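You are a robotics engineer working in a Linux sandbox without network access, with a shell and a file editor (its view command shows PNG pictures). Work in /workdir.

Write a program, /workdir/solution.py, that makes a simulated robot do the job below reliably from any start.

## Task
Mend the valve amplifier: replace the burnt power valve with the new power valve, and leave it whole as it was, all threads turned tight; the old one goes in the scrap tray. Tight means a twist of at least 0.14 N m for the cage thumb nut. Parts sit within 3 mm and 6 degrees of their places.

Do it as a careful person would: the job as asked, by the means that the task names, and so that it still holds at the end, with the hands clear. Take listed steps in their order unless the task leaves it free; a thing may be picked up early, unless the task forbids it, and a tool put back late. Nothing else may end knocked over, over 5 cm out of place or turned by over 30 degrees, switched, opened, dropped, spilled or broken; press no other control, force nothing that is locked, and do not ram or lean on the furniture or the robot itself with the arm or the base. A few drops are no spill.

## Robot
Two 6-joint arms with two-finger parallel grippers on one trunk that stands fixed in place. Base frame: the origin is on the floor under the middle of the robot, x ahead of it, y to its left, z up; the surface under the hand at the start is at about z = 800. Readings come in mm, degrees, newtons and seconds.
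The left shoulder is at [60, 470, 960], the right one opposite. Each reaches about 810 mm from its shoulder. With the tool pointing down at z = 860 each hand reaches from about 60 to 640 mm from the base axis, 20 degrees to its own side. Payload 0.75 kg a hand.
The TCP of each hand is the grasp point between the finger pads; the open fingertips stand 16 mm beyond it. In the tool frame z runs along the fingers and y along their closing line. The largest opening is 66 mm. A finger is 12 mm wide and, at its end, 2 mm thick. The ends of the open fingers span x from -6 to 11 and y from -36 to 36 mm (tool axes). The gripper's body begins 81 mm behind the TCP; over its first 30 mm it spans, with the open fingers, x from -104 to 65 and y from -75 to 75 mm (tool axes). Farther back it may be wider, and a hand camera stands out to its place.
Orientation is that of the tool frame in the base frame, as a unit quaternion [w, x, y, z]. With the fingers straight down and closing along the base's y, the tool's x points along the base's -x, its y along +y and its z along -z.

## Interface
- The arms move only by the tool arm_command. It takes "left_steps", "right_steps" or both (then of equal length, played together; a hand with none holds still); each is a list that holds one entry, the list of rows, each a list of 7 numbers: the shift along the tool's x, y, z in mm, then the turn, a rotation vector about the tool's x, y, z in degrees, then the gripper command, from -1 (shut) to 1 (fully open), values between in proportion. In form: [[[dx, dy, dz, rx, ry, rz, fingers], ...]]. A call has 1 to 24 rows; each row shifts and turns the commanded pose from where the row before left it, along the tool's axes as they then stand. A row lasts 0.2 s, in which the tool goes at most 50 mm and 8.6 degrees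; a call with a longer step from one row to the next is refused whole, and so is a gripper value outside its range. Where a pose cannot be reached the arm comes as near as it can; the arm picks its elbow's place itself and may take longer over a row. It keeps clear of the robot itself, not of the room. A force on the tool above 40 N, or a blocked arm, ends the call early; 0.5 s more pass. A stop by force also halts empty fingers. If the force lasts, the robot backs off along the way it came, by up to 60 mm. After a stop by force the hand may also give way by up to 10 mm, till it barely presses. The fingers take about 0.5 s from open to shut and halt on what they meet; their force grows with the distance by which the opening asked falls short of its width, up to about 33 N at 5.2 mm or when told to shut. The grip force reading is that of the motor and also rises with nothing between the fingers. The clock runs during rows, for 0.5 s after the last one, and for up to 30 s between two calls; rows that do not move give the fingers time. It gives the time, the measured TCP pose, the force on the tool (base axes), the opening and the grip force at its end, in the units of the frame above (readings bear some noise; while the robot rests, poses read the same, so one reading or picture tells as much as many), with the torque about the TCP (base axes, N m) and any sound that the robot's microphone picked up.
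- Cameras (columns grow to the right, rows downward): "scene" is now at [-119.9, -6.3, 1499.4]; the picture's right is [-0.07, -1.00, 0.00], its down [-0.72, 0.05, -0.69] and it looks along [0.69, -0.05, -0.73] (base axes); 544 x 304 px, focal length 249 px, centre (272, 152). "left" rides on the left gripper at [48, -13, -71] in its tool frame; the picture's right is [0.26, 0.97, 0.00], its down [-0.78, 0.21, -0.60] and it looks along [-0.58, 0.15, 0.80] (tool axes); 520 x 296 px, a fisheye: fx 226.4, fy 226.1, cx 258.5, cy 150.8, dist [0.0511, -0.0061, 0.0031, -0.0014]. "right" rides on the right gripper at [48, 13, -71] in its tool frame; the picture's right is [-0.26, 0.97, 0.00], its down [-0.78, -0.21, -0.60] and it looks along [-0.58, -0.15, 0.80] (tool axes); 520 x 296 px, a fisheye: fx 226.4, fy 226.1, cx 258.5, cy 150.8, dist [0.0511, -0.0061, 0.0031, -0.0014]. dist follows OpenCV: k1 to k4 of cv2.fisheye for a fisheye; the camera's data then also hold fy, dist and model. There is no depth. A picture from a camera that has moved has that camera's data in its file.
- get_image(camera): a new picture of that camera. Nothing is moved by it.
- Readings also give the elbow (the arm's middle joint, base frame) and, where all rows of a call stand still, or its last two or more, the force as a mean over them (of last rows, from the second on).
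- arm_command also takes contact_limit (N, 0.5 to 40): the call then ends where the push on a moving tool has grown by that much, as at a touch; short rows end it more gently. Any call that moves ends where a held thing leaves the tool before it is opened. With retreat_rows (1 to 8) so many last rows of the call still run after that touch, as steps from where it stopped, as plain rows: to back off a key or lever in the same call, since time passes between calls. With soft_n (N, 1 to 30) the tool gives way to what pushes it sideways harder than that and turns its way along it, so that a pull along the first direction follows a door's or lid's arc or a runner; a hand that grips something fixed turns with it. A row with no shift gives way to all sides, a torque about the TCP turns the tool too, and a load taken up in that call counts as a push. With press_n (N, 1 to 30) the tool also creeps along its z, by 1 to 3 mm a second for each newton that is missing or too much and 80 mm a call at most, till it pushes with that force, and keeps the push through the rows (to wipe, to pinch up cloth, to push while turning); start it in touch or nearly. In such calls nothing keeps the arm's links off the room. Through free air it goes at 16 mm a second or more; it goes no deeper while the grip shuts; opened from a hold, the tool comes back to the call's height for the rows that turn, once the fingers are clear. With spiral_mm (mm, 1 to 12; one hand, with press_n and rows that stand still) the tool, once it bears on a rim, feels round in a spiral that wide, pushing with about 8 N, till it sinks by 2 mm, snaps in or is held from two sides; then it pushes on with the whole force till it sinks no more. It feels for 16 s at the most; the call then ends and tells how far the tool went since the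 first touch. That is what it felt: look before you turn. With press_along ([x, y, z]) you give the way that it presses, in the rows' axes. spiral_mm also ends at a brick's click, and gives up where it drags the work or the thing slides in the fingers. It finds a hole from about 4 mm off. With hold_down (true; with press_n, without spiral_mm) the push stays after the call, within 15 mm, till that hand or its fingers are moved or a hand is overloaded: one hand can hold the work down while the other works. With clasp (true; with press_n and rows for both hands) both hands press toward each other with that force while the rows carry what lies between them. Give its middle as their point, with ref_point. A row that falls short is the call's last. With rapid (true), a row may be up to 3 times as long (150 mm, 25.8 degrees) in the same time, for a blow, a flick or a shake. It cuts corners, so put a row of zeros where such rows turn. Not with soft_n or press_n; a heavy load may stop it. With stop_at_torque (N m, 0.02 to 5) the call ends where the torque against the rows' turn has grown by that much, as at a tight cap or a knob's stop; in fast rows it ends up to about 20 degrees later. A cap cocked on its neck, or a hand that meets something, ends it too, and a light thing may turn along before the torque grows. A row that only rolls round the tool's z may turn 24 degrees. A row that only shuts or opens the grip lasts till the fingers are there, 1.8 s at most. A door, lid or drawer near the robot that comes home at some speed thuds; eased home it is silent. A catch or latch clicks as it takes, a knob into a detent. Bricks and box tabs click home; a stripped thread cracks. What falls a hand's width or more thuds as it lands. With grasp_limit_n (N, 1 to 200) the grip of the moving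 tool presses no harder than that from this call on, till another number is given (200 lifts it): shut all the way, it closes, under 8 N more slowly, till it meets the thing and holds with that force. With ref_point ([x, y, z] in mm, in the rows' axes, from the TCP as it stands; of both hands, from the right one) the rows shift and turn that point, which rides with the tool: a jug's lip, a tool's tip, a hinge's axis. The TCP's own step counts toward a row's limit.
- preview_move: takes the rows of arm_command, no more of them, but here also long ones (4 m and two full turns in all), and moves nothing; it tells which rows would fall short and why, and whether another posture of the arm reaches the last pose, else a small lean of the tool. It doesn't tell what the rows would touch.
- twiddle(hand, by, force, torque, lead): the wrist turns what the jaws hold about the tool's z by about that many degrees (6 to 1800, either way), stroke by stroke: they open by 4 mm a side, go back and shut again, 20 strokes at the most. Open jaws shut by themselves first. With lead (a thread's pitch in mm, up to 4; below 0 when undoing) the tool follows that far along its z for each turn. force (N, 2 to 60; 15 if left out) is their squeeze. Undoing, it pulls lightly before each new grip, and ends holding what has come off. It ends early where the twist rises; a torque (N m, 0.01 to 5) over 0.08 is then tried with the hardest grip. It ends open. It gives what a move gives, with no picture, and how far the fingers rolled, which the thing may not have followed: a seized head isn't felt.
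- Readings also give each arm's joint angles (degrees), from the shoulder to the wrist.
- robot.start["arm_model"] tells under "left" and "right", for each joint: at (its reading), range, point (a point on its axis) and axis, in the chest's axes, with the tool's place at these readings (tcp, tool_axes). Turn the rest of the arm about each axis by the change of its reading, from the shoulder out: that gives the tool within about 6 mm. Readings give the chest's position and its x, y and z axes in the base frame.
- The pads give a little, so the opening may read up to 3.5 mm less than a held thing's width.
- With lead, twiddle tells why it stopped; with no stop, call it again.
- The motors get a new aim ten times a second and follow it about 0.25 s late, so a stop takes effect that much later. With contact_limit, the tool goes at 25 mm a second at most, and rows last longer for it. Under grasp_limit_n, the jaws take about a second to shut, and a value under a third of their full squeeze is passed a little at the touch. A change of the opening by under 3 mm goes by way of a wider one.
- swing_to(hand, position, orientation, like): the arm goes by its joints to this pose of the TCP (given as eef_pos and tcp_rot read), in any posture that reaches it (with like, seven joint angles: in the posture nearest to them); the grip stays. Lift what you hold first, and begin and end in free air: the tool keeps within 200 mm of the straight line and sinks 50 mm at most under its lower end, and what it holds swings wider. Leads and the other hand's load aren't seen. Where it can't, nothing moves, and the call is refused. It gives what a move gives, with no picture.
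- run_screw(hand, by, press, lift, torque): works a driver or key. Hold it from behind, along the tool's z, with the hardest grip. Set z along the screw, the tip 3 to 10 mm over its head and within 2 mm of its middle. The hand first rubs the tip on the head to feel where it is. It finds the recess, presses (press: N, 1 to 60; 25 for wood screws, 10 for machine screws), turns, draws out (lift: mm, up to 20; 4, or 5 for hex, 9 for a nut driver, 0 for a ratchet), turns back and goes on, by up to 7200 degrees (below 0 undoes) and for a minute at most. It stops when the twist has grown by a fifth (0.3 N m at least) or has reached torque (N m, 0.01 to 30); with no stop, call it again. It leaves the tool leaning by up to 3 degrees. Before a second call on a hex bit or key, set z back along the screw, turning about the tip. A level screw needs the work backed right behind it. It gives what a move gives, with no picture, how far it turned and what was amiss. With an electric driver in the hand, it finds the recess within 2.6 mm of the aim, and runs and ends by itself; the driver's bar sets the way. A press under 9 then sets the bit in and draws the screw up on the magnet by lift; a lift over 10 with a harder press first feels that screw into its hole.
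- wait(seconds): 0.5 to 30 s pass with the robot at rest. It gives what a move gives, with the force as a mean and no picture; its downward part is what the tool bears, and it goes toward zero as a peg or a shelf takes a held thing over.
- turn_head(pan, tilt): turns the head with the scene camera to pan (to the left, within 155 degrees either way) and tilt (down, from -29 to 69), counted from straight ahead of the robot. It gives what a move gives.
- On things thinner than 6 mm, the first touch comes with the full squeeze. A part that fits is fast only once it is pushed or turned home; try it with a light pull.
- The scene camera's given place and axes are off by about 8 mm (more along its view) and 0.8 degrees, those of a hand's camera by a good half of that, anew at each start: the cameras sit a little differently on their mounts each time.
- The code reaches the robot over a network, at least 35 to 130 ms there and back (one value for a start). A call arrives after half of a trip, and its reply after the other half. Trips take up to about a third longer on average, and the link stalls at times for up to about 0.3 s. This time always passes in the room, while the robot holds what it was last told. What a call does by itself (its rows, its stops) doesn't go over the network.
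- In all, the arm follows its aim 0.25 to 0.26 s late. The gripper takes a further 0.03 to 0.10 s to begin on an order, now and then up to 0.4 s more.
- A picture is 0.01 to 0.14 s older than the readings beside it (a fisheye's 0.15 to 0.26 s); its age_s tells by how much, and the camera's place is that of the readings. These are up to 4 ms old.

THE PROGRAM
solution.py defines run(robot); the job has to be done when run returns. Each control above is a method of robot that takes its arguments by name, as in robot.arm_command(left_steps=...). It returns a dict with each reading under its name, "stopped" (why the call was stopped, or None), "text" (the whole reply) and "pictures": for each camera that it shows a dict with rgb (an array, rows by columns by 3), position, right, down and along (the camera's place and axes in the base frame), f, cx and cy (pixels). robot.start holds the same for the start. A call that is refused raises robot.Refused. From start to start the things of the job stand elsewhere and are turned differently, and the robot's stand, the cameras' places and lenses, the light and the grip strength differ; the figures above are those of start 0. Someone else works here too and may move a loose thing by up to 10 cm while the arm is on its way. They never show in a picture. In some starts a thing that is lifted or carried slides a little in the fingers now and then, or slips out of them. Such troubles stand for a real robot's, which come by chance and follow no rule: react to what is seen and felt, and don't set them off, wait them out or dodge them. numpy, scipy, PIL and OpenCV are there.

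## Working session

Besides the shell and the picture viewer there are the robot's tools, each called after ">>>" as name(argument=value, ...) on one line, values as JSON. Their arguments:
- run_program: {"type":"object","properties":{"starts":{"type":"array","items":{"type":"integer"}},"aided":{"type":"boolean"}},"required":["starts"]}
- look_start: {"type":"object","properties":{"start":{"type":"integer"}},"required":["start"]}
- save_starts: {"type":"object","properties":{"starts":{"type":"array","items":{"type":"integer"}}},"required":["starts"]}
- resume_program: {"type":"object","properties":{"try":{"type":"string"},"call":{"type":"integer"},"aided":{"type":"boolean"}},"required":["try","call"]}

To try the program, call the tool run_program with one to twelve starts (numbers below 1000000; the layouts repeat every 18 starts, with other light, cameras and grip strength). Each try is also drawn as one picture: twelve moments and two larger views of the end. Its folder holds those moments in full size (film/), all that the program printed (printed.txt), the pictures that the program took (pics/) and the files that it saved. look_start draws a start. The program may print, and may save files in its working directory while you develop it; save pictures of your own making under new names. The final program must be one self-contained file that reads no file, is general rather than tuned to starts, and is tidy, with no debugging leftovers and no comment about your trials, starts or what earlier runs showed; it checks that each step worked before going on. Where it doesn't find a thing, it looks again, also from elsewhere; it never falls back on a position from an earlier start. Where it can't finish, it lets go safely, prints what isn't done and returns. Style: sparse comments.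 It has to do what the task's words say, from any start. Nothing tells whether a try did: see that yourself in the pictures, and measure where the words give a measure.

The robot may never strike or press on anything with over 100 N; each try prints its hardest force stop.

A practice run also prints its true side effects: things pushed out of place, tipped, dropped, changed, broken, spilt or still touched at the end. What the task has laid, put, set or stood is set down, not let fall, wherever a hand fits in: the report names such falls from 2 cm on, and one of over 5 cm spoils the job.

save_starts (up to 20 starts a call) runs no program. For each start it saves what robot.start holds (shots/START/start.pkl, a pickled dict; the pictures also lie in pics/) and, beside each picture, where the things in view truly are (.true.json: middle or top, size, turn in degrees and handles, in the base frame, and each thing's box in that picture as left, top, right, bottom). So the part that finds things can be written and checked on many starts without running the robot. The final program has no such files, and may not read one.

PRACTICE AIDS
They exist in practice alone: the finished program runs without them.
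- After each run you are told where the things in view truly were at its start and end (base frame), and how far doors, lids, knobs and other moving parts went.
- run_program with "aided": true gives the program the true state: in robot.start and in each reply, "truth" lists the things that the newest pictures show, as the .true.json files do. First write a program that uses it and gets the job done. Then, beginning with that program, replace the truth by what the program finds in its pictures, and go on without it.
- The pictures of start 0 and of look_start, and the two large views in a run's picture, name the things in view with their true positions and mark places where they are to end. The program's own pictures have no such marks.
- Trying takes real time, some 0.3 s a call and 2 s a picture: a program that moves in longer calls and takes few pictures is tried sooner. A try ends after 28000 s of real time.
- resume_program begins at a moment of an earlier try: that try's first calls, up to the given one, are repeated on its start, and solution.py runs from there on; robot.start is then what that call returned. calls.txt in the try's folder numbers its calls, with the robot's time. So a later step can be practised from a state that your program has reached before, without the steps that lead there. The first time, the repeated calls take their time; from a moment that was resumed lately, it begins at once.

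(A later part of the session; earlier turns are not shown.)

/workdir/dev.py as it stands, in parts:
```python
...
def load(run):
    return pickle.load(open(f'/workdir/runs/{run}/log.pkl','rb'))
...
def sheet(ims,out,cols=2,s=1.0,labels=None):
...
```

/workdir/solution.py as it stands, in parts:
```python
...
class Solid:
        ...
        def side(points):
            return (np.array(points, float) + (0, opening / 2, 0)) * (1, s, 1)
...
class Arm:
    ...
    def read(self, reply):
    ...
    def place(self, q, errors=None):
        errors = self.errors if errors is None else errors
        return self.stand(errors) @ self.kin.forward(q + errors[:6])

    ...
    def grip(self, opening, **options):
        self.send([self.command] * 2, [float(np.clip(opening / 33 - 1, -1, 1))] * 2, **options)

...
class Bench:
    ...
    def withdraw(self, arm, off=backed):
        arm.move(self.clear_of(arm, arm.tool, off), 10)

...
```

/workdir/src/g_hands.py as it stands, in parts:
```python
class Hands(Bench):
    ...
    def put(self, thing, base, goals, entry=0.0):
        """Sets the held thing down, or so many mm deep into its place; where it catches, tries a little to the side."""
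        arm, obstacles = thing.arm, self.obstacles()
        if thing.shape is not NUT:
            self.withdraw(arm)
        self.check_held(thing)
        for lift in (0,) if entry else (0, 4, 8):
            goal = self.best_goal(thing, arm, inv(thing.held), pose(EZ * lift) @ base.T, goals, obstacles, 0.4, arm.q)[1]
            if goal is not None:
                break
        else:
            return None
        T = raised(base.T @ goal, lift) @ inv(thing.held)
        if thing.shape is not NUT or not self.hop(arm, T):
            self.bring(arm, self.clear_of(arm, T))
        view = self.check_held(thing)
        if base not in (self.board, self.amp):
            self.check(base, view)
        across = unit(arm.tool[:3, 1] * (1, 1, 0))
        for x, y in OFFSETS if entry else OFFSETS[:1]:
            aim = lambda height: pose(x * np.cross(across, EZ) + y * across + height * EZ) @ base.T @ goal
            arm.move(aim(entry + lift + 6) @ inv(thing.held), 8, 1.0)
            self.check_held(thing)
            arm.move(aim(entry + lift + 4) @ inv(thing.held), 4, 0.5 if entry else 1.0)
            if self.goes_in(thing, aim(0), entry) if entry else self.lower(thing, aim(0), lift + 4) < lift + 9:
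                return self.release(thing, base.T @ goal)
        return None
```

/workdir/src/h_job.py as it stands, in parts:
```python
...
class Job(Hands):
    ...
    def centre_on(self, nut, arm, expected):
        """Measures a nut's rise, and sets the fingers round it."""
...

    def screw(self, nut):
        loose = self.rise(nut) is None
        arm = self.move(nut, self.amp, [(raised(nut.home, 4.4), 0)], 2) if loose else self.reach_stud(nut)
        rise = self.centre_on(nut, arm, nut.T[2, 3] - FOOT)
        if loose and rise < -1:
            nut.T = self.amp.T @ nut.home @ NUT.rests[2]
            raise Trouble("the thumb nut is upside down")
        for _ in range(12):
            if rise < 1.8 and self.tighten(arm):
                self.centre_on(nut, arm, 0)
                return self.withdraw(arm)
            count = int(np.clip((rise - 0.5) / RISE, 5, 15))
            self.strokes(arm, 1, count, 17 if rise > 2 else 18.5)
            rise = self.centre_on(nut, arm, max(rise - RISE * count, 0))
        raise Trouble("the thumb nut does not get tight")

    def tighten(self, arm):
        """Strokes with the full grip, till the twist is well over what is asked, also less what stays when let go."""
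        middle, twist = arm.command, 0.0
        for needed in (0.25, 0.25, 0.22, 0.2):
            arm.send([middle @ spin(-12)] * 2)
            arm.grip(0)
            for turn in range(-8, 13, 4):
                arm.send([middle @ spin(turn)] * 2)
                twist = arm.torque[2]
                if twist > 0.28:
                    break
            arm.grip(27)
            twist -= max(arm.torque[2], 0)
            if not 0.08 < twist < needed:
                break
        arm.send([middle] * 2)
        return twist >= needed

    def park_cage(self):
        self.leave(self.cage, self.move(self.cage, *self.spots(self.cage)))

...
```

View /workdir/runs/057_start1502/film.png

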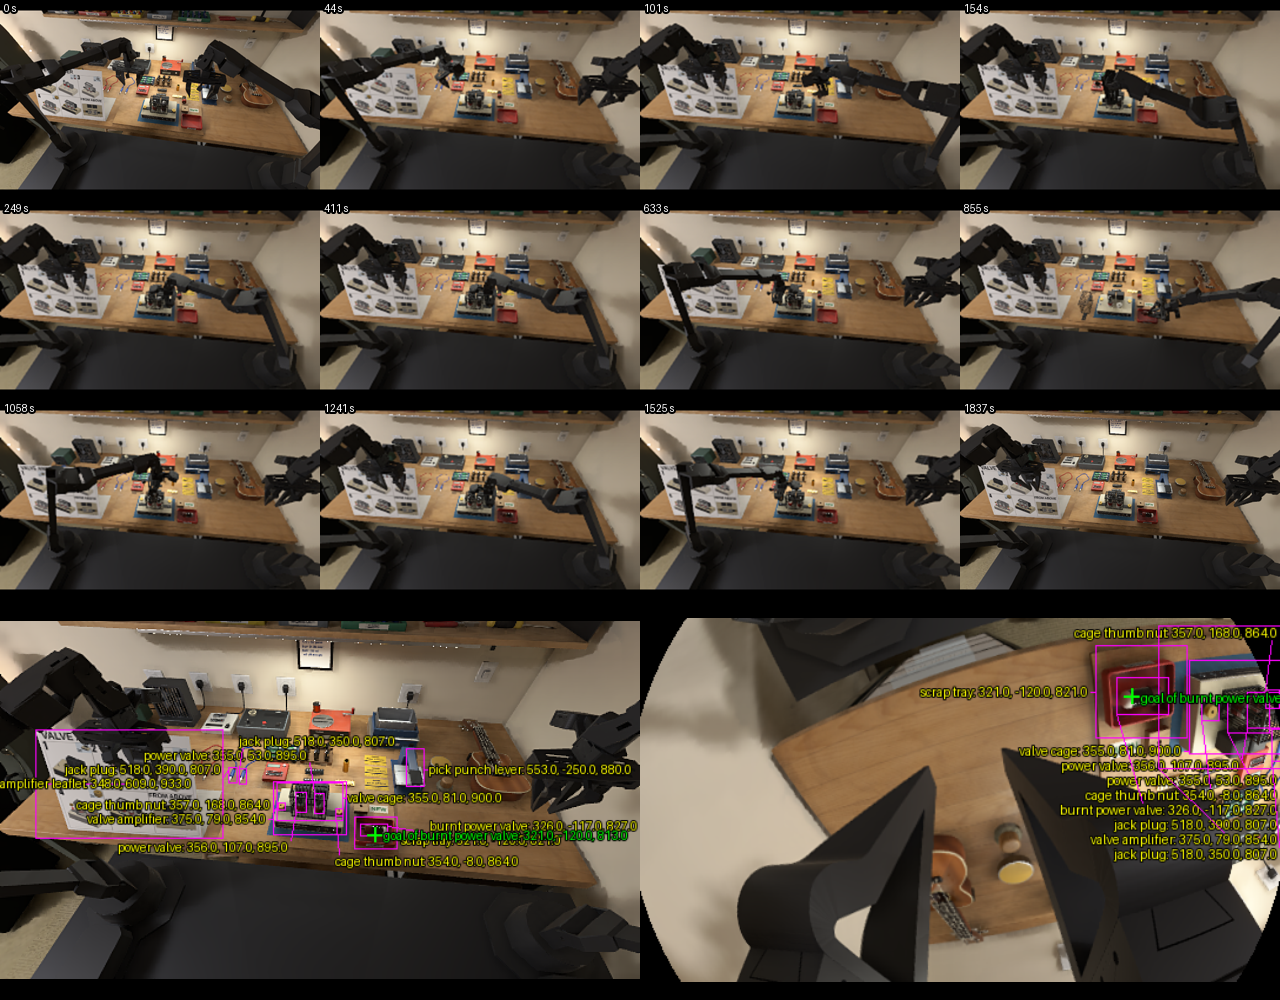

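```bash
cd /workdir; export OMP_NUM_THREADS=1; python - <<'E'
def sub(f,a,b):
    s=open(f).read(); assert s.count(a)==1,(f,a,s.count(a)); open(f,'w').write(s.replace(a,b))
sub('src/h_job.py','''            if rise < 1.8 and self.tighten(arm):
                self.centre_on(nut, arm, 0)
                return self.withdraw(arm)
''','''            if rise < 1.8 and (twist := self.tighten(arm)):
                self.centre_on(nut, arm, 0)
                print(f"A thumb nut is tight, at {twist:.2f} N m.")
                return self.withdraw(arm)
''')
sub('src/h_job.py','''        """Strokes with the full grip, till the twist is well over what is asked, also less what stays when let go."""''',
'''        """Strokes with the full grip. Gives the twist, less what stays when let go, if it is well over what is asked."""''')
sub('src/h_job.py','return twist >= needed','return twist if twist >= needed else None')
sub('src/g_hands.py','''        """Sets the held thing down, or so many mm deep into its place; where it catches, tries a little to the side."""''',
'''        """Sets the held thing down, or so many mm deep into its place. Gives the arm that let go, or None if it can't."""''')
s=open('src/a_base.py').read()
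if not s.startswith('"""'):
    open('src/a_base.py','w').write('"""Replaces the burnt power valve of an amplifier, guided by the hand cameras."""\n'+s)
E
cat build.sh; ./build.sh f_bench g_hands h_job; wc -l solution.py; head -14 solution.py; awk 'length>132' solution.py | wc -l; grep -n 'open(\|print(\|pickle\|truth\|os\.' solution.py; grep -n '#' solution.py | cut -c1-170; python - <<'E'
import ast,re
s=open('/workdir/solution.py').read(); t=ast.parse(s)
names=[n.name for n in ast.walk(t) if isinstance(n,(ast.FunctionDef,ast.ClassDef))]+[x.id for n in t.body if isinstance(n,ast.Assign) for tt in n.targets for x in ast.walk(tt) if isinstance(x,ast.Name)]
print([n for n in names if len(re.findall(r'\b'+n+r'\b',s))<2])
exec(compile(s,'s','exec'),{})
E
grep -n 'twist' solution.py | cut -c1-150
```

```text
#!/bin/sh
# usage: build.sh parts...
cd /workdir/src; cat a_base.py b_cam.py c_fit.py d_things.py e_arm.py $(for p in "$@"; do echo $p.py; done) > ../solution.py; cd ..; python3 -m py_compile solution.py
1609 solution.py
"""Replaces the burnt power valve of an amplifier, guided by the hand cameras."""
import copy
import itertools
from collections import namedtuple
from functools import partial

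import cv2
import numpy as np
from scipy.linalg import block_diag
from scipy.spatial import ConvexHull
from scipy.spatial.transform import Rotation

SIDES = ("left", "right")
DOWN = np.diag([-1.0, 1.0, -1.0])
0
1504:                print(f"A thumb nut is tight, at {twist:.2f} N m.")
1589:                print(f"Trying again, as {trouble}.")
1608:            print(f"Giving up, as {reason}. Not done: {'; '.join(name for name, _ in steps)}.")
186:# Surface colours as bounds on (log brightness, log red/green, log blue/green), with bare wood at (0, 0.3, -0.4).
344:    # Against the mat an edge shows even in deep shade.
406:        # Close up, a pixel is finer than the shapes are known.
464:# Sizes in mm. The bench's frame has its origin on the floor under the cage, and its y along the row of valves.
468:RISE = 0.06  # of a thumb nut in one stroke
477:# The leaning leaflet, the punch, and the odds and ends behind the board.
483:# The robot's own platform and the arms' bases, in the base frame.
505:# The right hand's rail, body, motor, wrist and camera; the left hand is its mirror image.
510:# solids: what shows, the most telling first. hulls: the room that it takes. rests: how it can lie on a flat surface.
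511:# turns: the turns about its z that leave it the same. grips: poses of the tool on it, each with a cost.
512:# width, opening and force: of the fingers that take it. rise: how far it must go up to come free.
513:# spares: poorer grips, which will do to shift it but not to fit it.
661:    # The doubt about what has to be learnt: the joints' zeros, the arm's stand and the camera's mount.
680:        # The pose and the joint angles are both rounded; together they tell more than either.
1326:        # A nut is taken so turned that the hand's camera and motor keep clear of the cage.
1368:            # A tipped nut is set upright, or else on its side with its top facing away from the cage, for another grip.
['run']
369:def twist(x, pivot):
397:        body = placed(solids, twist(x, pivot) @ T0)
416:    return Fit(twist(x, pivot) @ T0, np.average(good, weights=weight), int(good.sum()), len(good), np.linalg.inv(H))
433:    return twist(moves[scores.argmax()], pivot), scores.max()
688:        return twist(errors[6:12], EZ * DECK) @ self.nominal_stand
691:        return twist(errors[12:], self.nominal_mount[:3, 3]) @ self.nominal_mount
972:            return found._replace(T=twist(slide @ np.linalg.solve(slide + shake, move_about(found.T @ inv(T), pivot)), pivot) @ T)
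1502:            if rise < 1.8 and (twist := self.tighten(arm)):
1504:                print(f"A thumb nut is tight, at {twist:.2f} N m.")
1512:        """Strokes with the full grip. Gives the twist, less what stays when let go, if it is well over what is asked."""
1513:        middle, twist = arm.command, 0.0
1519:                twist = arm.torque[2]
1520:                if twist > 0.28:
1523:            twist -= max(arm.torque[2], 0)
1524:            if not 0.08 < twist < needed:
1527:        return twist if twist >= needed else None
```

```bash
cd /workdir; export OMP_NUM_THREADS=1; python - <<'E'
import re
s=open('src/h_job.py').read()
a=s.index('    def screw(self'); b=s.index('    def park_cage')
part=s[a:b]
part='\n'.join(l if '"""' in l else re.sub(r'\btwist\b','torque',l) for l in part.split('\n'))
open('src/h_job.py','w').write(s[:a]+part+s[b:]); print(part)
E
./build.sh f_bench g_hands h_job; ls resume.json 2>/dev/null; cp solution.py old/solution_058.py
```

```text
    def screw(self, nut):
        loose = self.rise(nut) is None
        arm = self.move(nut, self.amp, [(raised(nut.home, 4.4), 0)], 2) if loose else self.reach_stud(nut)
        rise = self.centre_on(nut, arm, nut.T[2, 3] - FOOT)
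        if loose and rise < -1:
            nut.T = self.amp.T @ nut.home @ NUT.rests[2]
            raise Trouble("the thumb nut is upside down")
        for _ in range(12):
            if rise < 1.8 and (torque := self.tighten(arm)):
                self.centre_on(nut, arm, 0)
                print(f"A thumb nut is tight, at {torque:.2f} N m.")
                return self.withdraw(arm)
            count = int(np.clip((rise - 0.5) / RISE, 5, 15))
            self.strokes(arm, 1, count, 17 if rise > 2 else 18.5)
            rise = self.centre_on(nut, arm, max(rise - RISE * count, 0))
        raise Trouble("the thumb nut does not get tight")

    def tighten(self, arm):
        """Strokes with the full grip. Gives the twist, less what stays when let go, if it is well over what is asked."""
        middle, torque = arm.command, 0.0
        for needed in (0.25, 0.25, 0.22, 0.2):
            arm.send([middle @ spin(-12)] * 2)
            arm.grip(0)
            for turn in range(-8, 13, 4):
                arm.send([middle @ spin(turn)] * 2)
                torque = arm.torque[2]
                if torque > 0.28:
                    break
            arm.grip(27)
            torque -= max(arm.torque[2], 0)
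            if not 0.08 < torque < needed:
                break
        arm.send([middle] * 2)
        return torque if torque >= needed else None
```

>>> run_program(starts=[1882,1901,1920,1939,1958,1977,1996,2015,2034,2053,2091,2205])

```text
start 1882: the program ran to its end; ended at 1670 s after 773 calls; force stops 0; side effects: none; picture: runs/058_start1882/film.png
truly, at the start (base frame, mm): valve cage middle [405.0, 30.0, 900.0], turned -90.0 degrees; power valve middle [405.0, 57.0, 895.0], turned -90.0 degrees; power valve middle [543.0, -180.0, 839.0], turned 102.0 degrees; cage thumb nut middle [405.0, 118.0, 864.0], turned -90.0 degrees; cage thumb nut middle [405.0, -58.0, 864.0], turned -90.0 degrees; burnt power valve middle [405.0, 3.0, 895.0], turned -90.0 degrees; scrap tray top [370.0, -170.0, 813.0], turned -90.0 degrees; valve amplifier middle [425.0, 30.0, 854.0], turned -90.0 degrees; scrap tray middle [370.0, -170.0, 821.0], turned -90.0 degrees; amplifier service board middle [410.0, 30.0, 812.0], turned -90.0 degrees; pick punch lever middle [603.0, -300.0, 880.0], turned to -0.0 degrees (shut 0.0, open 10.0); pickup bobbin middle [575.0, 40.0, 807.0], turned -87.0 degrees; cell tester middle [600.0, 180.0, 814.0], turned -90.0 degrees; plastic card middle [590.0, -190.0, 801.0], turned -89.0 degrees; guitar bridge middle [580.0, -75.0, 806.0], turned -90.0 degrees; jack plug middle [568.0, 300.0, 807.0], turned -90.0 degrees
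truly, at the end (base frame, mm): valve cage middle [404.0, 29.0, 900.0], turned -90.0 degrees; power valve middle [403.0, 56.0, 895.0], turned -90.0 degrees; power valve middle [403.0, 2.0, 895.0], turned 124.0 degrees; cage thumb nut middle [404.0, 117.0, 864.0], turned -45.0 degrees; cage thumb nut middle [402.0, -59.0, 864.0], turned -39.0 degrees; burnt power valve middle [373.0, -168.0, 827.0], turned 180.0 degrees; scrap tray top [370.0, -170.0, 813.0], turned -90.0 degrees; amplifier leaflet middle [402.0, 565.0, 933.0], turned -90.0 degrees; scrap tray middle [370.0, -170.0, 821.0], turned -90.0 degrees
truly, parts that move: pick punch lever turns from 0 (shut) to 10 (open) degrees: -0 at the start, -0 to -0 on the way, -0 at the end; cell tester test button slides from 0 (shut) to 3 (open) mm: -0 at the start, -0 to -0 on the way, -0 at the end
A thumb nut is tight, at 0.27 N m.
A thumb nut is tight, at 0.33 N m.

start 1901: the program ran to its end; ended at 1671 s after 778 calls; force stops 0; side effects: none; picture: runs/058_start1901/film.png
truly, at the start (base frame, mm): valve cage middle [355.0, 80.0, 900.0], turned -90.0 degrees; power valve middle [355.0, 107.0, 895.0], turned -90.0 degrees; power valve middle [267.0, 84.0, 823.0], turned -97.0 degrees; cage thumb nut middle [355.0, 168.0, 864.0], turned -90.0 degrees; cage thumb nut middle [355.0, -8.0, 864.0], turned -90.0 degrees; burnt power valve middle [355.0, 53.0, 895.0], turned -90.0 degrees; scrap tray top [320.0, -120.0, 813.0], turned -90.0 degrees; scrap tray middle [320.0, -120.0, 821.0], turned -90.0 degrees; valve amplifier middle [375.0, 80.0, 854.0], turned -90.0 degrees; amplifier service board middle [360.0, 80.0, 812.0], turned -90.0 degrees; pick punch lever middle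 [553.0, -250.0, 880.0], turned to -0.0 degrees (shut 0.0, open 10.0); guitar bridge middle [530.0, -25.0, 806.0], turned -90.0 degrees; plastic card middle [540.0, -140.0, 801.0], turned -89.0 degrees; brass slide middle [600.0, -25.0, 825.0], turned -90.0 degrees; pickup bobbin middle [525.0, 90.0, 807.0], turned -87.0 degrees; plastic card middle [605.0, -140.0, 801.0], turned -91.0 degrees
truly, at the end (base frame, mm): valve cage middle [354.0, 79.0, 900.0], turned -90.0 degrees; power valve middle [353.0, 106.0, 895.0], turned -90.0 degrees; power valve middle [353.0, 52.0, 895.0], turned -169.0 degrees; cage thumb nut middle [354.0, 167.0, 864.0], turned 23.0 degrees; cage thumb nut middle [352.0, -9.0, 864.0], turned -84.0 degrees; burnt power valve middle [325.0, -118.0, 828.0], turned -179.0 degrees; scrap tray top [320.0, -120.0, 813.0], turned -90.0 degrees; amplifier leaflet middle [363.0, 613.0, 933.0], turned -88.0 degrees; scrap tray middle [320.0, -120.0, 821.0], turned -90.0 degrees; pick punch lever middle [553.0, -250.0, 880.0], turned to -0.0 degrees (shut 0.0, open 10.0); valve amplifier middle [373.0, 79.0, 854.0], turned -90.0 degrees; jack plug middle [518.0, 390.0, 807.0], turned -90.0 degrees; jack plug middle [518.0, 350.0, 807.0], turned -90.0 degrees
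truly, parts that move: pick punch lever turns from 0 (shut) to 10 (open) degrees: -0 at the start, -0 to -0 on the way, -0 at the end; cell tester test button slides from 0 (shut) to 3 (open) mm: -0 at the start, -0 to -0 on the way, -0 at the end
A thumb nut is tight, at 0.26 N m.
A thumb nut is tight, at 0.38 N m.

start 1920: the program ran to its end; ended at 451 s after 198 calls; force stops 0; side effects: none; picture: runs/058_start1920/film.png
truly, at the start (base frame, mm): valve cage middle [455.0, 180.0, 900.0], turned -90.0 degrees; power valve middle [455.0, 207.0, 895.0], turned -90.0 degrees; power valve middle [674.0, -59.0, 815.0], turned -9.0 degrees; cage thumb nut middle [455.0, 268.0, 864.0], turned -90.0 degrees; cage thumb nut middle [455.0, 92.0, 864.0], turned -90.0 degrees; burnt power valve middle [455.0, 153.0, 895.0], turned -90.0 degrees; scrap tray top [427.0, -31.0, 813.0], turned 47.0 degrees; scrap tray middle [427.0, -31.0, 821.0], turned 47.0 degrees; valve amplifier middle [475.0, 180.0, 854.0], turned -90.0 degrees; amplifier service board middle [460.0, 180.0, 812.0], turned -90.0 degrees; pickup bobbin middle [625.0, 190.0, 807.0], turned -87.0 degrees; pick punch lever middle [653.0, -150.0, 880.0], turned to -0.0 degrees (shut 0.0, open 10.0); cell tester middle [650.0, 330.0, 814.0], turned -90.0 degrees; plastic card middle [640.0, -40.0, 801.0], turned -89.0 degrees; guitar bridge middle [630.0, 75.0, 806.0], turned -90.0 degrees; jack plug middle [618.0, 450.0, 807.0], turned -90.0 degrees
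truly, at the end (base frame, mm): valve cage middle [455.0, 180.0, 900.0], turned -90.0 degrees; power valve middle [455.0, 207.0, 895.0], turned -90.0 degrees; power valve middle [674.0, -59.0, 815.0], turned -9.0 degrees; cage thumb nut middle [455.0, 268.0, 864.0], turned -90.0 degrees; cage thumb nut middle [455.0, 92.0, 864.0], turned -90.0 degrees; burnt power valve middle [455.0, 153.0, 895.0], turned -90.0 degrees; scrap tray top [427.0, -31.0, 813.0], turned 47.0 degrees; valve amplifier middle [475.0, 180.0, 854.0], turned -90.0 degrees
truly, parts that move: pick punch lever turns from 0 (shut) to 10 (open) degrees: -0 at the start, -0 to -0 on the way, -0 at the end; cell tester test button slides from 0 (shut) to 3 (open) mm: -0 at the start, -0 to -0 on the way, -0 at the end; top spares drawers spares drawer slides from 0 (shut) to 328 (open) mm: 0 at the start, 0 to 0 on the way, 0 at the end
Giving up, as the new valve can't be found. Not done: find the new valve; take a thumb nut off; take a thumb nut off; lift the cage off; tell which valve is burnt; put the burnt valve in the tray; fit the new valve; put the cage back; screw a thumb nut on tight; screw a thumb nut on tight; draw the hands clear.

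start 1939: the program ran to its end; ended at 1693 s after 789 calls; force stops 0; side effects: none; picture: runs/058_start1939/film.png
truly, at the start (base frame, mm): valve cage middle [355.0, 80.0, 900.0], turned -90.0 degrees; power valve middle [355.0, 107.0, 895.0], turned -90.0 degrees; power valve middle [482.0, 9.0, 839.0], turned 127.0 degrees; cage thumb nut middle [355.0, 168.0, 864.0], turned -90.0 degrees; cage thumb nut middle [355.0, -8.0, 864.0], turned -90.0 degrees; burnt power valve middle [355.0, 53.0, 895.0], turned -90.0 degrees; scrap tray top [320.0, -120.0, 813.0], turned -90.0 degrees; scrap tray middle [320.0, -120.0, 821.0], turned -90.0 degrees; valve amplifier middle [375.0, 80.0, 854.0], turned -90.0 degrees; amplifier service board middle [360.0, 80.0, 812.0], turned -90.0 degrees; pick punch lever middle [553.0, -250.0, 880.0], turned to -0.0 degrees (shut 0.0, open 10.0); guitar bridge middle [530.0, -25.0, 806.0], turned -90.0 degrees; plastic card middle [540.0, -140.0, 801.0], turned -89.0 degrees; cell tester middle [550.0, 230.0, 814.0], turned -90.0 degrees; jack plug middle [518.0, 350.0, 807.0], turned -90.0 degrees; brass slide middle [600.0, -25.0, 825.0], turned -90.0 degrees
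truly, at the end (base frame, mm): valve cage middle [354.0, 81.0, 900.0], turned -90.0 degrees; power valve middle [355.0, 107.0, 895.0], turned -90.0 degrees; power valve middle [355.0, 53.0, 895.0], turned 156.0 degrees; cage thumb nut middle [355.0, 168.0, 864.0], turned 15.0 degrees; cage thumb nut middle [354.0, -8.0, 864.0], turned -134.0 degrees; burnt power valve middle [319.0, -119.0, 827.0], turned -177.0 degrees; scrap tray top [320.0, -120.0, 813.0], turned -90.0 degrees; amplifier leaflet middle [346.0, 594.0, 933.0], turned -89.0 degrees; scrap tray middle [320.0, -120.0, 821.0], turned -90.0 degrees; pick punch lever middle [553.0, -250.0, 880.0], turned to -0.0 degrees (shut 0.0, open 10.0); valve amplifier middle [375.0, 80.0, 854.0], turned -90.0 degrees; jack plug middle [518.0, 390.0, 807.0], turned -90.0 degrees; jack plug middle [518.0, 350.0, 807.0], turned -90.0 degrees
truly, parts that move: pick punch lever turns from 0 (shut) to 10 (open) degrees: -0 at the start, -0 to -0 on the way, -0 at the end; cell tester test button slides from 0 (shut) to 3 (open) mm: -0 at the start, -0 to -0 on the way, -0 at the end
A thumb nut is tight, at 0.31 N m.
A thumb nut is tight, at 0.26 N m.

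start 1958: the program ran to its end; ended at 1756 s after 805 calls; force stops 0; side effects: none; picture: runs/058_start1958/film.png
truly, at the start (base frame, mm): valve cage middle [355.0, 30.0, 900.0], turned -90.0 degrees; power valve middle [355.0, 57.0, 895.0], turned -90.0 degrees; power valve middle [271.0, -18.0, 824.0], turned 16.0 degrees; cage thumb nut middle [355.0, 118.0, 864.0], turned -90.0 degrees; cage thumb nut middle [355.0, -58.0, 864.0], turned -90.0 degrees; burnt power valve middle [355.0, 3.0, 895.0], turned -90.0 degrees; scrap tray top [320.0, -170.0, 813.0], turned -90.0 degrees; scrap tray middle [320.0, -170.0, 821.0], turned -90.0 degrees; valve amplifier middle [375.0, 30.0, 854.0], turned -90.0 degrees; amplifier service board middle [360.0, 30.0, 812.0], turned -90.0 degrees; pick punch lever middle [553.0, -300.0, 880.0], turned to -0.0 degrees (shut 0.0, open 10.0); cell tester middle [550.0, 180.0, 814.0], turned -90.0 degrees; pickup bobbin middle [525.0, 40.0, 807.0], turned -87.0 degrees; guitar bridge middle [530.0, -75.0, 806.0], turned -90.0 degrees; plastic card middle [540.0, -190.0, 801.0], turned -89.0 degrees; jack plug middle [518.0, 300.0, 807.0], turned -90.0 degrees
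truly, at the end (base frame, mm): valve cage middle [353.0, 31.0, 900.0], turned -91.0 degrees; power valve middle [354.0, 57.0, 895.0], turned -91.0 degrees; power valve middle [353.0, 3.0, 895.0], turned 58.0 degrees; cage thumb nut middle [356.0, 118.0, 864.0], turned -23.0 degrees; cage thumb nut middle [352.0, -58.0, 864.0], turned -109.0 degrees; burnt power valve middle [326.0, -167.0, 827.0], turned 179.0 degrees; scrap tray top [320.0, -170.0, 813.0], turned -90.0 degrees; amplifier leaflet middle [361.0, 566.0, 933.0], turned -88.0 degrees; scrap tray middle [320.0, -170.0, 821.0], turned -90.0 degrees; pick punch lever middle [553.0, -300.0, 880.0], turned to -0.0 degrees (shut 0.0, open 10.0); jack plug middle [518.0, 340.0, 807.0], turned -90.0 degrees
truly, parts that move: pick punch lever turns from 0 (shut) to 10 (open) degrees: -0 at the start, -0 to -0 on the way, -0 at the end; cell tester test button slides from 0 (shut) to 3 (open) mm: -0 at the start, -0 to -0 on the way, -0 at the end
Trying again, as the right hand was stopped: stopped in row 9 (right hand): the held thing left the tool; the commanded pose is now the measured one.
A thumb nut is tight, at 0.30 N m.
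A thumb nut is tight, at 0.27 N m.

start 1977: the program ran to its end; ended at 1768 s after 830 calls; force stops 0; side effects: none; picture: runs/058_start1977/film.png
truly, at the start (base frame, mm): valve cage middle [405.0, 30.0, 900.0], turned -90.0 degrees; power valve middle [405.0, 57.0, 895.0], turned -90.0 degrees; power valve middle [318.0, 157.0, 823.0], turned -91.0 degrees; cage thumb nut middle [405.0, 118.0, 864.0], turned -90.0 degrees; cage thumb nut middle [405.0, -58.0, 864.0], turned -90.0 degrees; burnt power valve middle [405.0, 3.0, 895.0], turned -90.0 degrees; scrap tray top [370.0, -170.0, 813.0], turned -90.0 degrees; scrap tray middle [370.0, -170.0, 821.0], turned -90.0 degrees; valve amplifier middle [425.0, 30.0, 854.0], turned -90.0 degrees; amplifier service board middle [410.0, 30.0, 812.0], turned -90.0 degrees; cell tester middle [600.0, 180.0, 814.0], turned -90.0 degrees; jack plug middle [568.0, 300.0, 807.0], turned -90.0 degrees; jack plug middle [568.0, 340.0, 807.0], turned -90.0 degrees; pickup bobbin middle [575.0, 40.0, 807.0], turned -87.0 degrees; guitar bridge middle [580.0, -75.0, 806.0], turned -90.0 degrees; pick punch lever middle [603.0, -300.0, 880.0], turned to -0.0 degrees (shut 0.0, open 10.0)
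truly, at the end (base frame, mm): valve cage middle [405.0, 30.0, 900.0], turned -90.0 degrees; power valve middle [403.0, 56.0, 895.0], turned -90.0 degrees; power valve middle [404.0, 2.0, 895.0], turned 101.0 degrees; cage thumb nut middle [403.0, 117.0, 864.0], turned -97.0 degrees; cage thumb nut middle [404.0, -59.0, 864.0], turned -107.0 degrees; burnt power valve middle [368.0, -168.0, 827.0], turned -178.0 degrees; scrap tray top [372.0, -170.0, 813.0], turned -90.0 degrees; amplifier leaflet middle [406.0, 541.0, 933.0], turned -88.0 degrees; scrap tray middle [372.0, -170.0, 821.0], turned -90.0 degrees
truly, parts that move: pick punch lever turns from 0 (shut) to 10 (open) degrees: -0 at the start, -0 to -0 on the way, -0 at the end; cell tester test button slides from 0 (shut) to 3 (open) mm: -0 at the start, -0 to -0 on the way, -0 at the end; top spares drawers spares drawer slides from 0 (shut) to 328 (open) mm: 0 at the start, 0 to 0 on the way, 0 at the end
A thumb nut is tight, at 0.30 N m.
A thumb nut is tight, at 0.29 N m.

start 1996: the program ran to its end; ended at 1643 s after 736 calls; force stops 0; side effects: none; picture: runs/058_start1996/film.png
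truly, at the start (base frame, mm): valve cage middle [355.0, 30.0, 900.0], turned -90.0 degrees; power valve middle [355.0, 57.0, 895.0], turned -90.0 degrees; power valve middle [505.0, -159.0, 839.0], turned 62.0 degrees; cage thumb nut middle [355.0, 118.0, 864.0], turned -90.0 degrees; cage thumb nut middle [355.0, -58.0, 864.0], turned -90.0 degrees; burnt power valve middle [355.0, 3.0, 895.0], turned -90.0 degrees; scrap tray top [320.0, -170.0, 813.0], turned -90.0 degrees; valve amplifier middle [375.0, 30.0, 854.0], turned -90.0 degrees; scrap tray middle [320.0, -170.0, 821.0], turned -90.0 degrees; amplifier service board middle [360.0, 30.0, 812.0], turned -90.0 degrees; pickup bobbin middle [525.0, 40.0, 807.0], turned -87.0 degrees; guitar bridge middle [530.0, -75.0, 806.0], turned -90.0 degrees; cell tester middle [550.0, 180.0, 814.0], turned -90.0 degrees; pick punch lever middle [553.0, -300.0, 880.0], turned to -0.0 degrees (shut 0.0, open 10.0); pickup bobbin middle [575.0, 40.0, 807.0], turned -88.0 degrees; plastic card middle [540.0, -190.0, 801.0], turned -89.0 degrees
truly, at the end (base frame, mm): valve cage middle [354.0, 31.0, 900.0], turned -90.0 degrees; power valve middle [353.0, 57.0, 895.0], turned -90.0 degrees; power valve middle [353.0, 3.0, 895.0], turned 85.0 degrees; cage thumb nut middle [353.0, 118.0, 864.0], turned -59.0 degrees; cage thumb nut middle [353.0, -58.0, 864.0], turned -97.0 degrees; burnt power valve middle [319.0, -166.0, 828.0], turned -180.0 degrees; scrap tray top [320.0, -169.0, 813.0], turned -90.0 degrees; amplifier leaflet middle [364.0, 549.0, 933.0], turned -90.0 degrees; scrap tray middle [320.0, -169.0, 821.0], turned -90.0 degrees; pick punch lever middle [553.0, -300.0, 880.0], turned to -0.0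 degrees (shut 0.0, open 10.0)
truly, parts that move: pick punch lever turns from 0 (shut) to 10 (open) degrees: -0 at the start, -0 to -0 on the way, -0 at the end; cell tester test button slides from 0 (shut) to 3 (open) mm: -0 at the start, -0 to -0 on the way, -0 at the end
A thumb nut is tight, at 0.28 N m.
A thumb nut is tight, at 0.29 N m.

start 2015: the program ran to its end; ended at 1817 s after 850 calls; force stops 0; side effects: none; picture: runs/058_start2015/film.png
truly, at the start (base frame, mm): valve cage middle [355.0, -20.0, 900.0], turned -90.0 degrees; power valve middle [355.0, 7.0, 895.0], turned -90.0 degrees; power valve middle [460.0, -193.0, 824.0], turned -19.0 degrees; cage thumb nut middle [355.0, 68.0, 864.0], turned -90.0 degrees; cage thumb nut middle [355.0, -108.0, 864.0], turned -90.0 degrees; burnt power valve middle [355.0, -47.0, 895.0], turned -90.0 degrees; scrap tray top [321.0, -205.0, 813.0], turned 97.0 degrees; pick punch lever middle [553.0, -350.0, 880.0], turned to -0.0 degrees (shut 0.0, open 10.0); valve amplifier middle [375.0, -20.0, 854.0], turned -90.0 degrees; pick punch middle [585.0, -350.0, 837.0], turned -90.0 degrees; plastic card middle [540.0, -240.0, 801.0], turned -89.0 degrees; scrap tray middle [321.0, -205.0, 821.0], turned 97.0 degrees; amplifier service board middle [360.0, -20.0, 812.0], turned -90.0 degrees; felt polishing pad middle [550.0, -480.0, 820.0], turned -90.0 degrees; plastic card middle [605.0, -240.0, 801.0], turned -91.0 degrees; guitar bridge middle [530.0, -125.0, 806.0], turned -90.0 degrees
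truly, at the end (base frame, mm): valve cage middle [355.0, -19.0, 900.0], turned -89.0 degrees; power valve middle [354.0, 7.0, 895.0], turned -90.0 degrees; power valve middle [355.0, -47.0, 895.0], turned 139.0 degrees; cage thumb nut middle [354.0, 68.0, 864.0], turned 38.0 degrees; cage thumb nut middle [355.0, -108.0, 864.0], turned -60.0 degrees; burnt power valve middle [323.0, -203.0, 828.0], turned -173.0 degrees; scrap tray top [323.0, -204.0, 813.0], turned 97.0 degrees; amplifier leaflet middle [355.0, 493.0, 933.0], turned -90.0 degrees; scrap tray middle [323.0, -204.0, 821.0], turned 97.0 degrees; pick punch lever middle [553.0, -350.0, 880.0], turned to -0.0 degrees (shut 0.0, open 10.0); jack plug middle [518.0, 385.0, 807.0], turned -90.0 degrees
truly, parts that move: pick punch lever turns from 0 (shut) to 10 (open) degrees: -0 at the start, -0 to -0 on the way, -0 at the end; cell tester test button slides from 0 (shut) to 3 (open) mm: -0 at the start, -0 to -0 on the way, -0 at the end
Trying again, as the new valve has moved.
Trying again, as the right hand was stopped: out of reach.
Trying again, as the right hand was stopped: out of reach.
A thumb nut is tight, at 0.29 N m.
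A thumb nut is tight, at 0.28 N m.

start 2034: the program ran to its end; ended at 1740 s after 831 calls; force stops 0; side effects: none; picture: runs/058_start2034/film.png
truly, at the start (base frame, mm): valve cage middle [355.0, 80.0, 900.0], turned -90.0 degrees; power valve middle [355.0, 107.0, 895.0], turned -90.0 degrees; power valve middle [490.0, -143.0, 839.0], turned 159.0 degrees; cage thumb nut middle [355.0, 168.0, 864.0], turned -90.0 degrees; cage thumb nut middle [355.0, -8.0, 864.0], turned -90.0 degrees; burnt power valve middle [355.0, 53.0, 895.0], turned -90.0 degrees; scrap tray top [352.0, -142.0, 813.0], turned 121.0 degrees; scrap tray middle [352.0, -142.0, 821.0], turned 121.0 degrees; valve amplifier middle [375.0, 80.0, 854.0], turned -90.0 degrees; pick punch lever middle [553.0, -250.0, 880.0], turned to -0.0 degrees (shut 0.0, open 10.0); amplifier service board middle [360.0, 80.0, 812.0], turned -90.0 degrees; plastic card middle [540.0, -140.0, 801.0], turned -89.0 degrees; guitar bridge middle [530.0, -25.0, 806.0], turned -90.0 degrees; brass slide middle [600.0, -25.0, 825.0], turned -90.0 degrees; plastic card middle [605.0, -140.0, 801.0], turned -91.0 degrees; pickup bobbin middle [525.0, 90.0, 807.0], turned -87.0 degrees
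truly, at the end (base frame, mm): valve cage middle [352.0, 80.0, 900.0], turned -90.0 degrees; power valve middle [352.0, 106.0, 895.0], turned -90.0 degrees; power valve middle [352.0, 52.0, 895.0], turned -178.0 degrees; cage thumb nut middle [353.0, 167.0, 864.0], turned -19.0 degrees; cage thumb nut middle [352.0, -9.0, 864.0], turned -71.0 degrees; burnt power valve middle [359.0, -138.0, 827.0], turned -151.0 degrees; scrap tray top [352.0, -142.0, 813.0], turned 120.0 degrees; amplifier leaflet middle [360.0, 581.0, 933.0], turned -92.0 degrees; scrap tray middle [352.0, -142.0, 821.0], turned 120.0 degrees; pick punch lever middle [553.0, -250.0, 880.0], turned to -0.0 degrees (shut 0.0, open 10.0); valve amplifier middle [372.0, 79.0, 854.0], turned -90.0 degrees; jack plug middle [518.0, 390.0, 807.0], turned -90.0 degrees; jack plug middle [518.0, 350.0, 807.0], turned -90.0 degrees
truly, parts that move: pick punch lever turns from 0 (shut) to 10 (open) degrees: -0 at the start, -0 to -0 on the way, -0 at the end; cell tester test button slides from 0 (shut) to 3 (open) mm: -0 at the start, -0 to -0 on the way, -0 at the end
A thumb nut is tight, at 0.29 N m.
A thumb nut is tight, at 0.27 N m.

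start 2053: the program ran to its end; ended at 1558 s after 719 calls; force stops 0; side effects: none; picture: runs/058_start2053/film.png
truly, at the start (base frame, mm): valve cage middle [405.0, 180.0, 900.0], turned -90.0 degrees; power valve middle [405.0, 207.0, 895.0], turned -90.0 degrees; power valve middle [326.0, 260.0, 824.0], turned -135.0 degrees; cage thumb nut middle [405.0, 268.0, 864.0], turned -90.0 degrees; cage thumb nut middle [405.0, 92.0, 864.0], turned -90.0 degrees; burnt power valve middle [405.0, 153.0, 895.0], turned -90.0 degrees; scrap tray top [370.0, -20.0, 813.0], turned -90.0 degrees; scrap tray middle [370.0, -20.0, 821.0], turned -90.0 degrees; valve amplifier middle [425.0, 180.0, 854.0], turned -90.0 degrees; amplifier service board middle [410.0, 180.0, 812.0], turned -90.0 degrees; pick punch lever middle [603.0, -150.0, 880.0], turned to -0.0 degrees (shut 0.0, open 10.0); plastic card middle [590.0, -40.0, 801.0], turned -89.0 degrees; guitar bridge middle [580.0, 75.0, 806.0], turned -90.0 degrees; pickup bobbin middle [575.0, 190.0, 807.0], turned -87.0 degrees; brass slide middle [650.0, 75.0, 825.0], turned -90.0 degrees; plastic card middle [655.0, -40.0, 801.0], turned -91.0 degrees
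truly, at the end (base frame, mm): valve cage middle [404.0, 179.0, 900.0], turned -90.0 degrees; power valve middle [403.0, 206.0, 895.0], turned -90.0 degrees; power valve middle [403.0, 152.0, 895.0], turned 124.0 degrees; cage thumb nut middle [403.0, 267.0, 864.0], turned -5.0 degrees; cage thumb nut middle [404.0, 91.0, 864.0], turned 47.0 degrees; burnt power valve middle [376.0, -24.0, 828.0], turned 0.0 degrees; scrap tray top [371.0, -20.0, 813.0], turned -90.0 degrees; valve amplifier middle [423.0, 180.0, 854.0], turned -90.0 degrees; amplifier service board middle [411.0, 180.0, 812.0], turned -90.0 degrees; amplifier leaflet middle [414.0, 687.0, 933.0], turned -92.0 degrees
truly, parts that move: pick punch lever turns from 0 (shut) to 10 (open) degrees: -0 at the start, -0 to -0 on the way, -0 at the end; cell tester test button slides from 0 (shut) to 3 (open) mm: -0 at the start, -0 to -0 on the way, -0 at the end
A thumb nut is tight, at 0.33 N m.
A thumb nut is tight, at 0.28 N m.

start 2091: the program ran to its end; ended at 1804 s after 836 calls; force stops 0; side effects: none; picture: runs/058_start2091/film.png
truly, at the start (base frame, mm): valve cage middle [405.0, 130.0, 900.0], turned -90.0 degrees; power valve middle [405.0, 157.0, 895.0], turned -90.0 degrees; power valve middle [325.0, 38.0, 824.0], turned -171.0 degrees; cage thumb nut middle [405.0, 218.0, 864.0], turned -90.0 degrees; cage thumb nut middle [405.0, 42.0, 864.0], turned -90.0 degrees; burnt power valve middle [405.0, 103.0, 895.0], turned -90.0 degrees; scrap tray top [370.0, -70.0, 813.0], turned -90.0 degrees; scrap tray middle [370.0, -70.0, 821.0], turned -90.0 degrees; valve amplifier middle [425.0, 130.0, 854.0], turned -90.0 degrees; amplifier service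 board middle [410.0, 130.0, 812.0], turned -90.0 degrees; pick punch lever middle [603.0, -200.0, 880.0], turned to -0.0 degrees (shut 0.0, open 10.0); guitar bridge middle [580.0, 25.0, 806.0], turned -90.0 degrees; plastic card middle [590.0, -90.0, 801.0], turned -89.0 degrees; pickup bobbin middle [575.0, 140.0, 807.0], turned -87.0 degrees; cell tester middle [600.0, 280.0, 814.0], turned -90.0 degrees
truly, at the end (base frame, mm): valve cage middle [403.0, 130.0, 900.0], turned -90.0 degrees; power valve middle [402.0, 157.0, 895.0], turned -90.0 degrees; power valve middle [402.0, 103.0, 895.0], turned 109.0 degrees; cage thumb nut middle [402.0, 218.0, 864.0], turned -81.0 degrees; cage thumb nut middle [402.0, 42.0, 864.0], turned -74.0 degrees; burnt power valve middle [373.0, -69.0, 827.0], turned -179.0 degrees; scrap tray top [371.0, -70.0, 813.0], turned -90.0 degrees; amplifier leaflet middle [416.0, 642.0, 933.0], turned -92.0 degrees; valve amplifier middle [422.0, 130.0, 854.0], turned -90.0 degrees; amplifier service board middle [411.0, 130.0, 812.0], turned -90.0 degrees
truly, parts that move: pick punch lever turns from 0 (shut) to 10 (open) degrees: -0 at the start, -0 to -0 on the way, -0 at the end; cell tester test button slides from 0 (shut) to 3 (open) mm: -0 at the start, -0 to -0 on the way, -0 at the end; ultrasonic cleaner start button slides from 0 (shut) to 3 (open) mm: -0 at the start, -0 to -0 on the way, -0 at the end
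A thumb nut is tight, at 0.30 N m.
A thumb nut is tight, at 0.32 N m.

start 2205: the program ran to its end; ended at 1592 s after 730 calls; force stops 0; side effects: none; picture: runs/058_start2205/film.png
truly, at the start (base frame, mm): valve cage middle [355.0, 180.0, 900.0], turned -90.0 degrees; power valve middle [355.0, 207.0, 895.0], turned -90.0 degrees; power valve middle [521.0, 14.0, 815.0], turned 27.0 degrees; cage thumb nut middle [355.0, 268.0, 864.0], turned -90.0 degrees; cage thumb nut middle [355.0, 92.0, 864.0], turned -90.0 degrees; burnt power valve middle [355.0, 153.0, 895.0], turned -90.0 degrees; scrap tray top [320.0, -20.0, 813.0], turned -90.0 degrees; scrap tray middle [320.0, -20.0, 821.0], turned -90.0 degrees; valve amplifier middle [375.0, 180.0, 854.0], turned -90.0 degrees; amplifier service board middle [360.0, 180.0, 812.0], turned -90.0 degrees; pick punch lever middle [553.0, -150.0, 880.0], turned to -0.0 degrees (shut 0.0, open 10.0); plastic card middle [540.0, -40.0, 801.0], turned -89.0 degrees; guitar bridge middle [530.0, 75.0, 806.0], turned -90.0 degrees; brass slide middle [600.0, 75.0, 825.0], turned -90.0 degrees; pickup bobbin middle [525.0, 190.0, 807.0], turned -87.0 degrees; plastic card middle [605.0, -40.0, 801.0], turned -91.0 degrees
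truly, at the end (base frame, mm): valve cage middle [353.0, 180.0, 900.0], turned -90.0 degrees; power valve middle [353.0, 207.0, 895.0], turned -90.0 degrees; power valve middle [353.0, 153.0, 895.0], turned -20.0 degrees; cage thumb nut middle [353.0, 268.0, 864.0], turned -49.0 degrees; cage thumb nut middle [352.0, 92.0, 864.0], turned -77.0 degrees; burnt power valve middle [318.0, -22.0, 828.0], turned -2.0 degrees; scrap tray top [321.0, -20.0, 813.0], turned -90.0 degrees; valve amplifier middle [373.0, 180.0, 854.0], turned -90.0 degrees; amplifier service board middle [360.0, 180.0, 812.0], turned -90.0 degrees; amplifier leaflet middle [370.0, 708.0, 933.0], turned -91.0 degrees; jack plug middle [518.0, 450.0, 807.0], turned -90.0 degrees
truly, parts that move: pick punch lever turns from 0 (shut) to 10 (open) degrees: -0 at the start, -0 to -0 on the way, -0 at the end; cell tester test button slides from 0 (shut) to 3 (open) mm: -0 at the start, -0 to -0 on the way, -0 at the end
A thumb nut is tight, at 0.32 N m.
A thumb nut is tight, at 0.26 N m.
```

```bash
cd /workdir; export OMP_NUM_THREADS=1; ls runs/058_start1920/pics | grep png | tr '\n' ' ' | cut -c1-1200; echo; for r in 055_start1236 056_start1578; do grep -v ' look ' runs/$r/notes.txt | sed 's/  */ /g' | cut -c1-170 | sed -n '/step 2/,/step 3/p'; done; python - <<'E'
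import glob,json,numpy as np
from dev import *
from PIL import Image
fs=sorted(glob.glob('runs/058_start1920/pics/*.png'))
print(len(fs)); print(json.load(open(fs[-1][:-4]+'.json')))
ims=[];lab=[]
for f in fs[26:46]:
    ims.append(np.array(Image.open(f).convert('RGB'))); lab.append(f.split('/')[-1])
sheet(ims,'a.png',4,0.85,lab)
E
```

```text
000_left.png 000_right.png 000_scene.png 003_left.png 007_right.png 009_scene.png 013_left.png 018_left.png 022_left.png 026_left.png 031_left.png 038_left.png 043_left.png 048_left.png 052_left.png 056_left.png 064_right.png 069_right.png 074_right.png 078_right.png 081_right.png 086_right.png 090_right.png 094_right.png 098_right.png 101_right.png 104_right.png 108_right.png 111_right.png 115_right.png 118_right.png 122_right.png 125_right.png 129_right.png 132_right.png 136_right.png 141_left.png 144_left.png 148_left.png 151_left.png 154_left.png 159_right.png 162_right.png 166_right.png 169_right.png 172_right.png 176_right.png 181_left.png 185_left.png 188_left.png 191_left.png 195_left.png 199_right.png 204_left.png 209_right.png 212_right.png 216_left.png 220_left.png 223_left.png 226_left.png 229_left.png 

== [64] t=153 step 2 find the new valve
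 [80] confirm(new valve) -> False lost
 [94] confirm(new valve) -> False lost
 [98] confirm(new valve) -> False lost
 [124] confirm(new valve) -> True T=T[ 214.88 -276.29 814.37]/[-63.3 74.2 62.2]
 [124] find(new valve) -> None T=T[ 214.88 -276.29 814.37]/[-63.3 74.2 62.2]
== [124] t=315 step 3 take a thumb nut off
== [60] t=141 step 2 find the new valve
 [70] confirm(new valve) -> True T=T[ 214.19 -278.05 814.63]/[-64.1 72.4 64.1]
 [70] find(new valve) -> None T=T[ 214.19 -278.05 814.63]/[-64.1 72.4 64.1]
== [70] t=159 step 3 take a thumb nut off
61
{'position': [687.7, 358.3, 1074.9], 'right': [-0.1244, -0.9892, 0.0771], 'down': [-0.9615, 0.1394, 0.2368], 'along': [-0.245, -0.0447, -0.9685], 'f': 226.4, 'cx': 258.5, 'cy': 150.8, 'fy': 226.1, 'dist': [0.0511, -0.0061, 0.0031, -0.0014], 'model': 'fisheye', 'age_s': 0.191}
```

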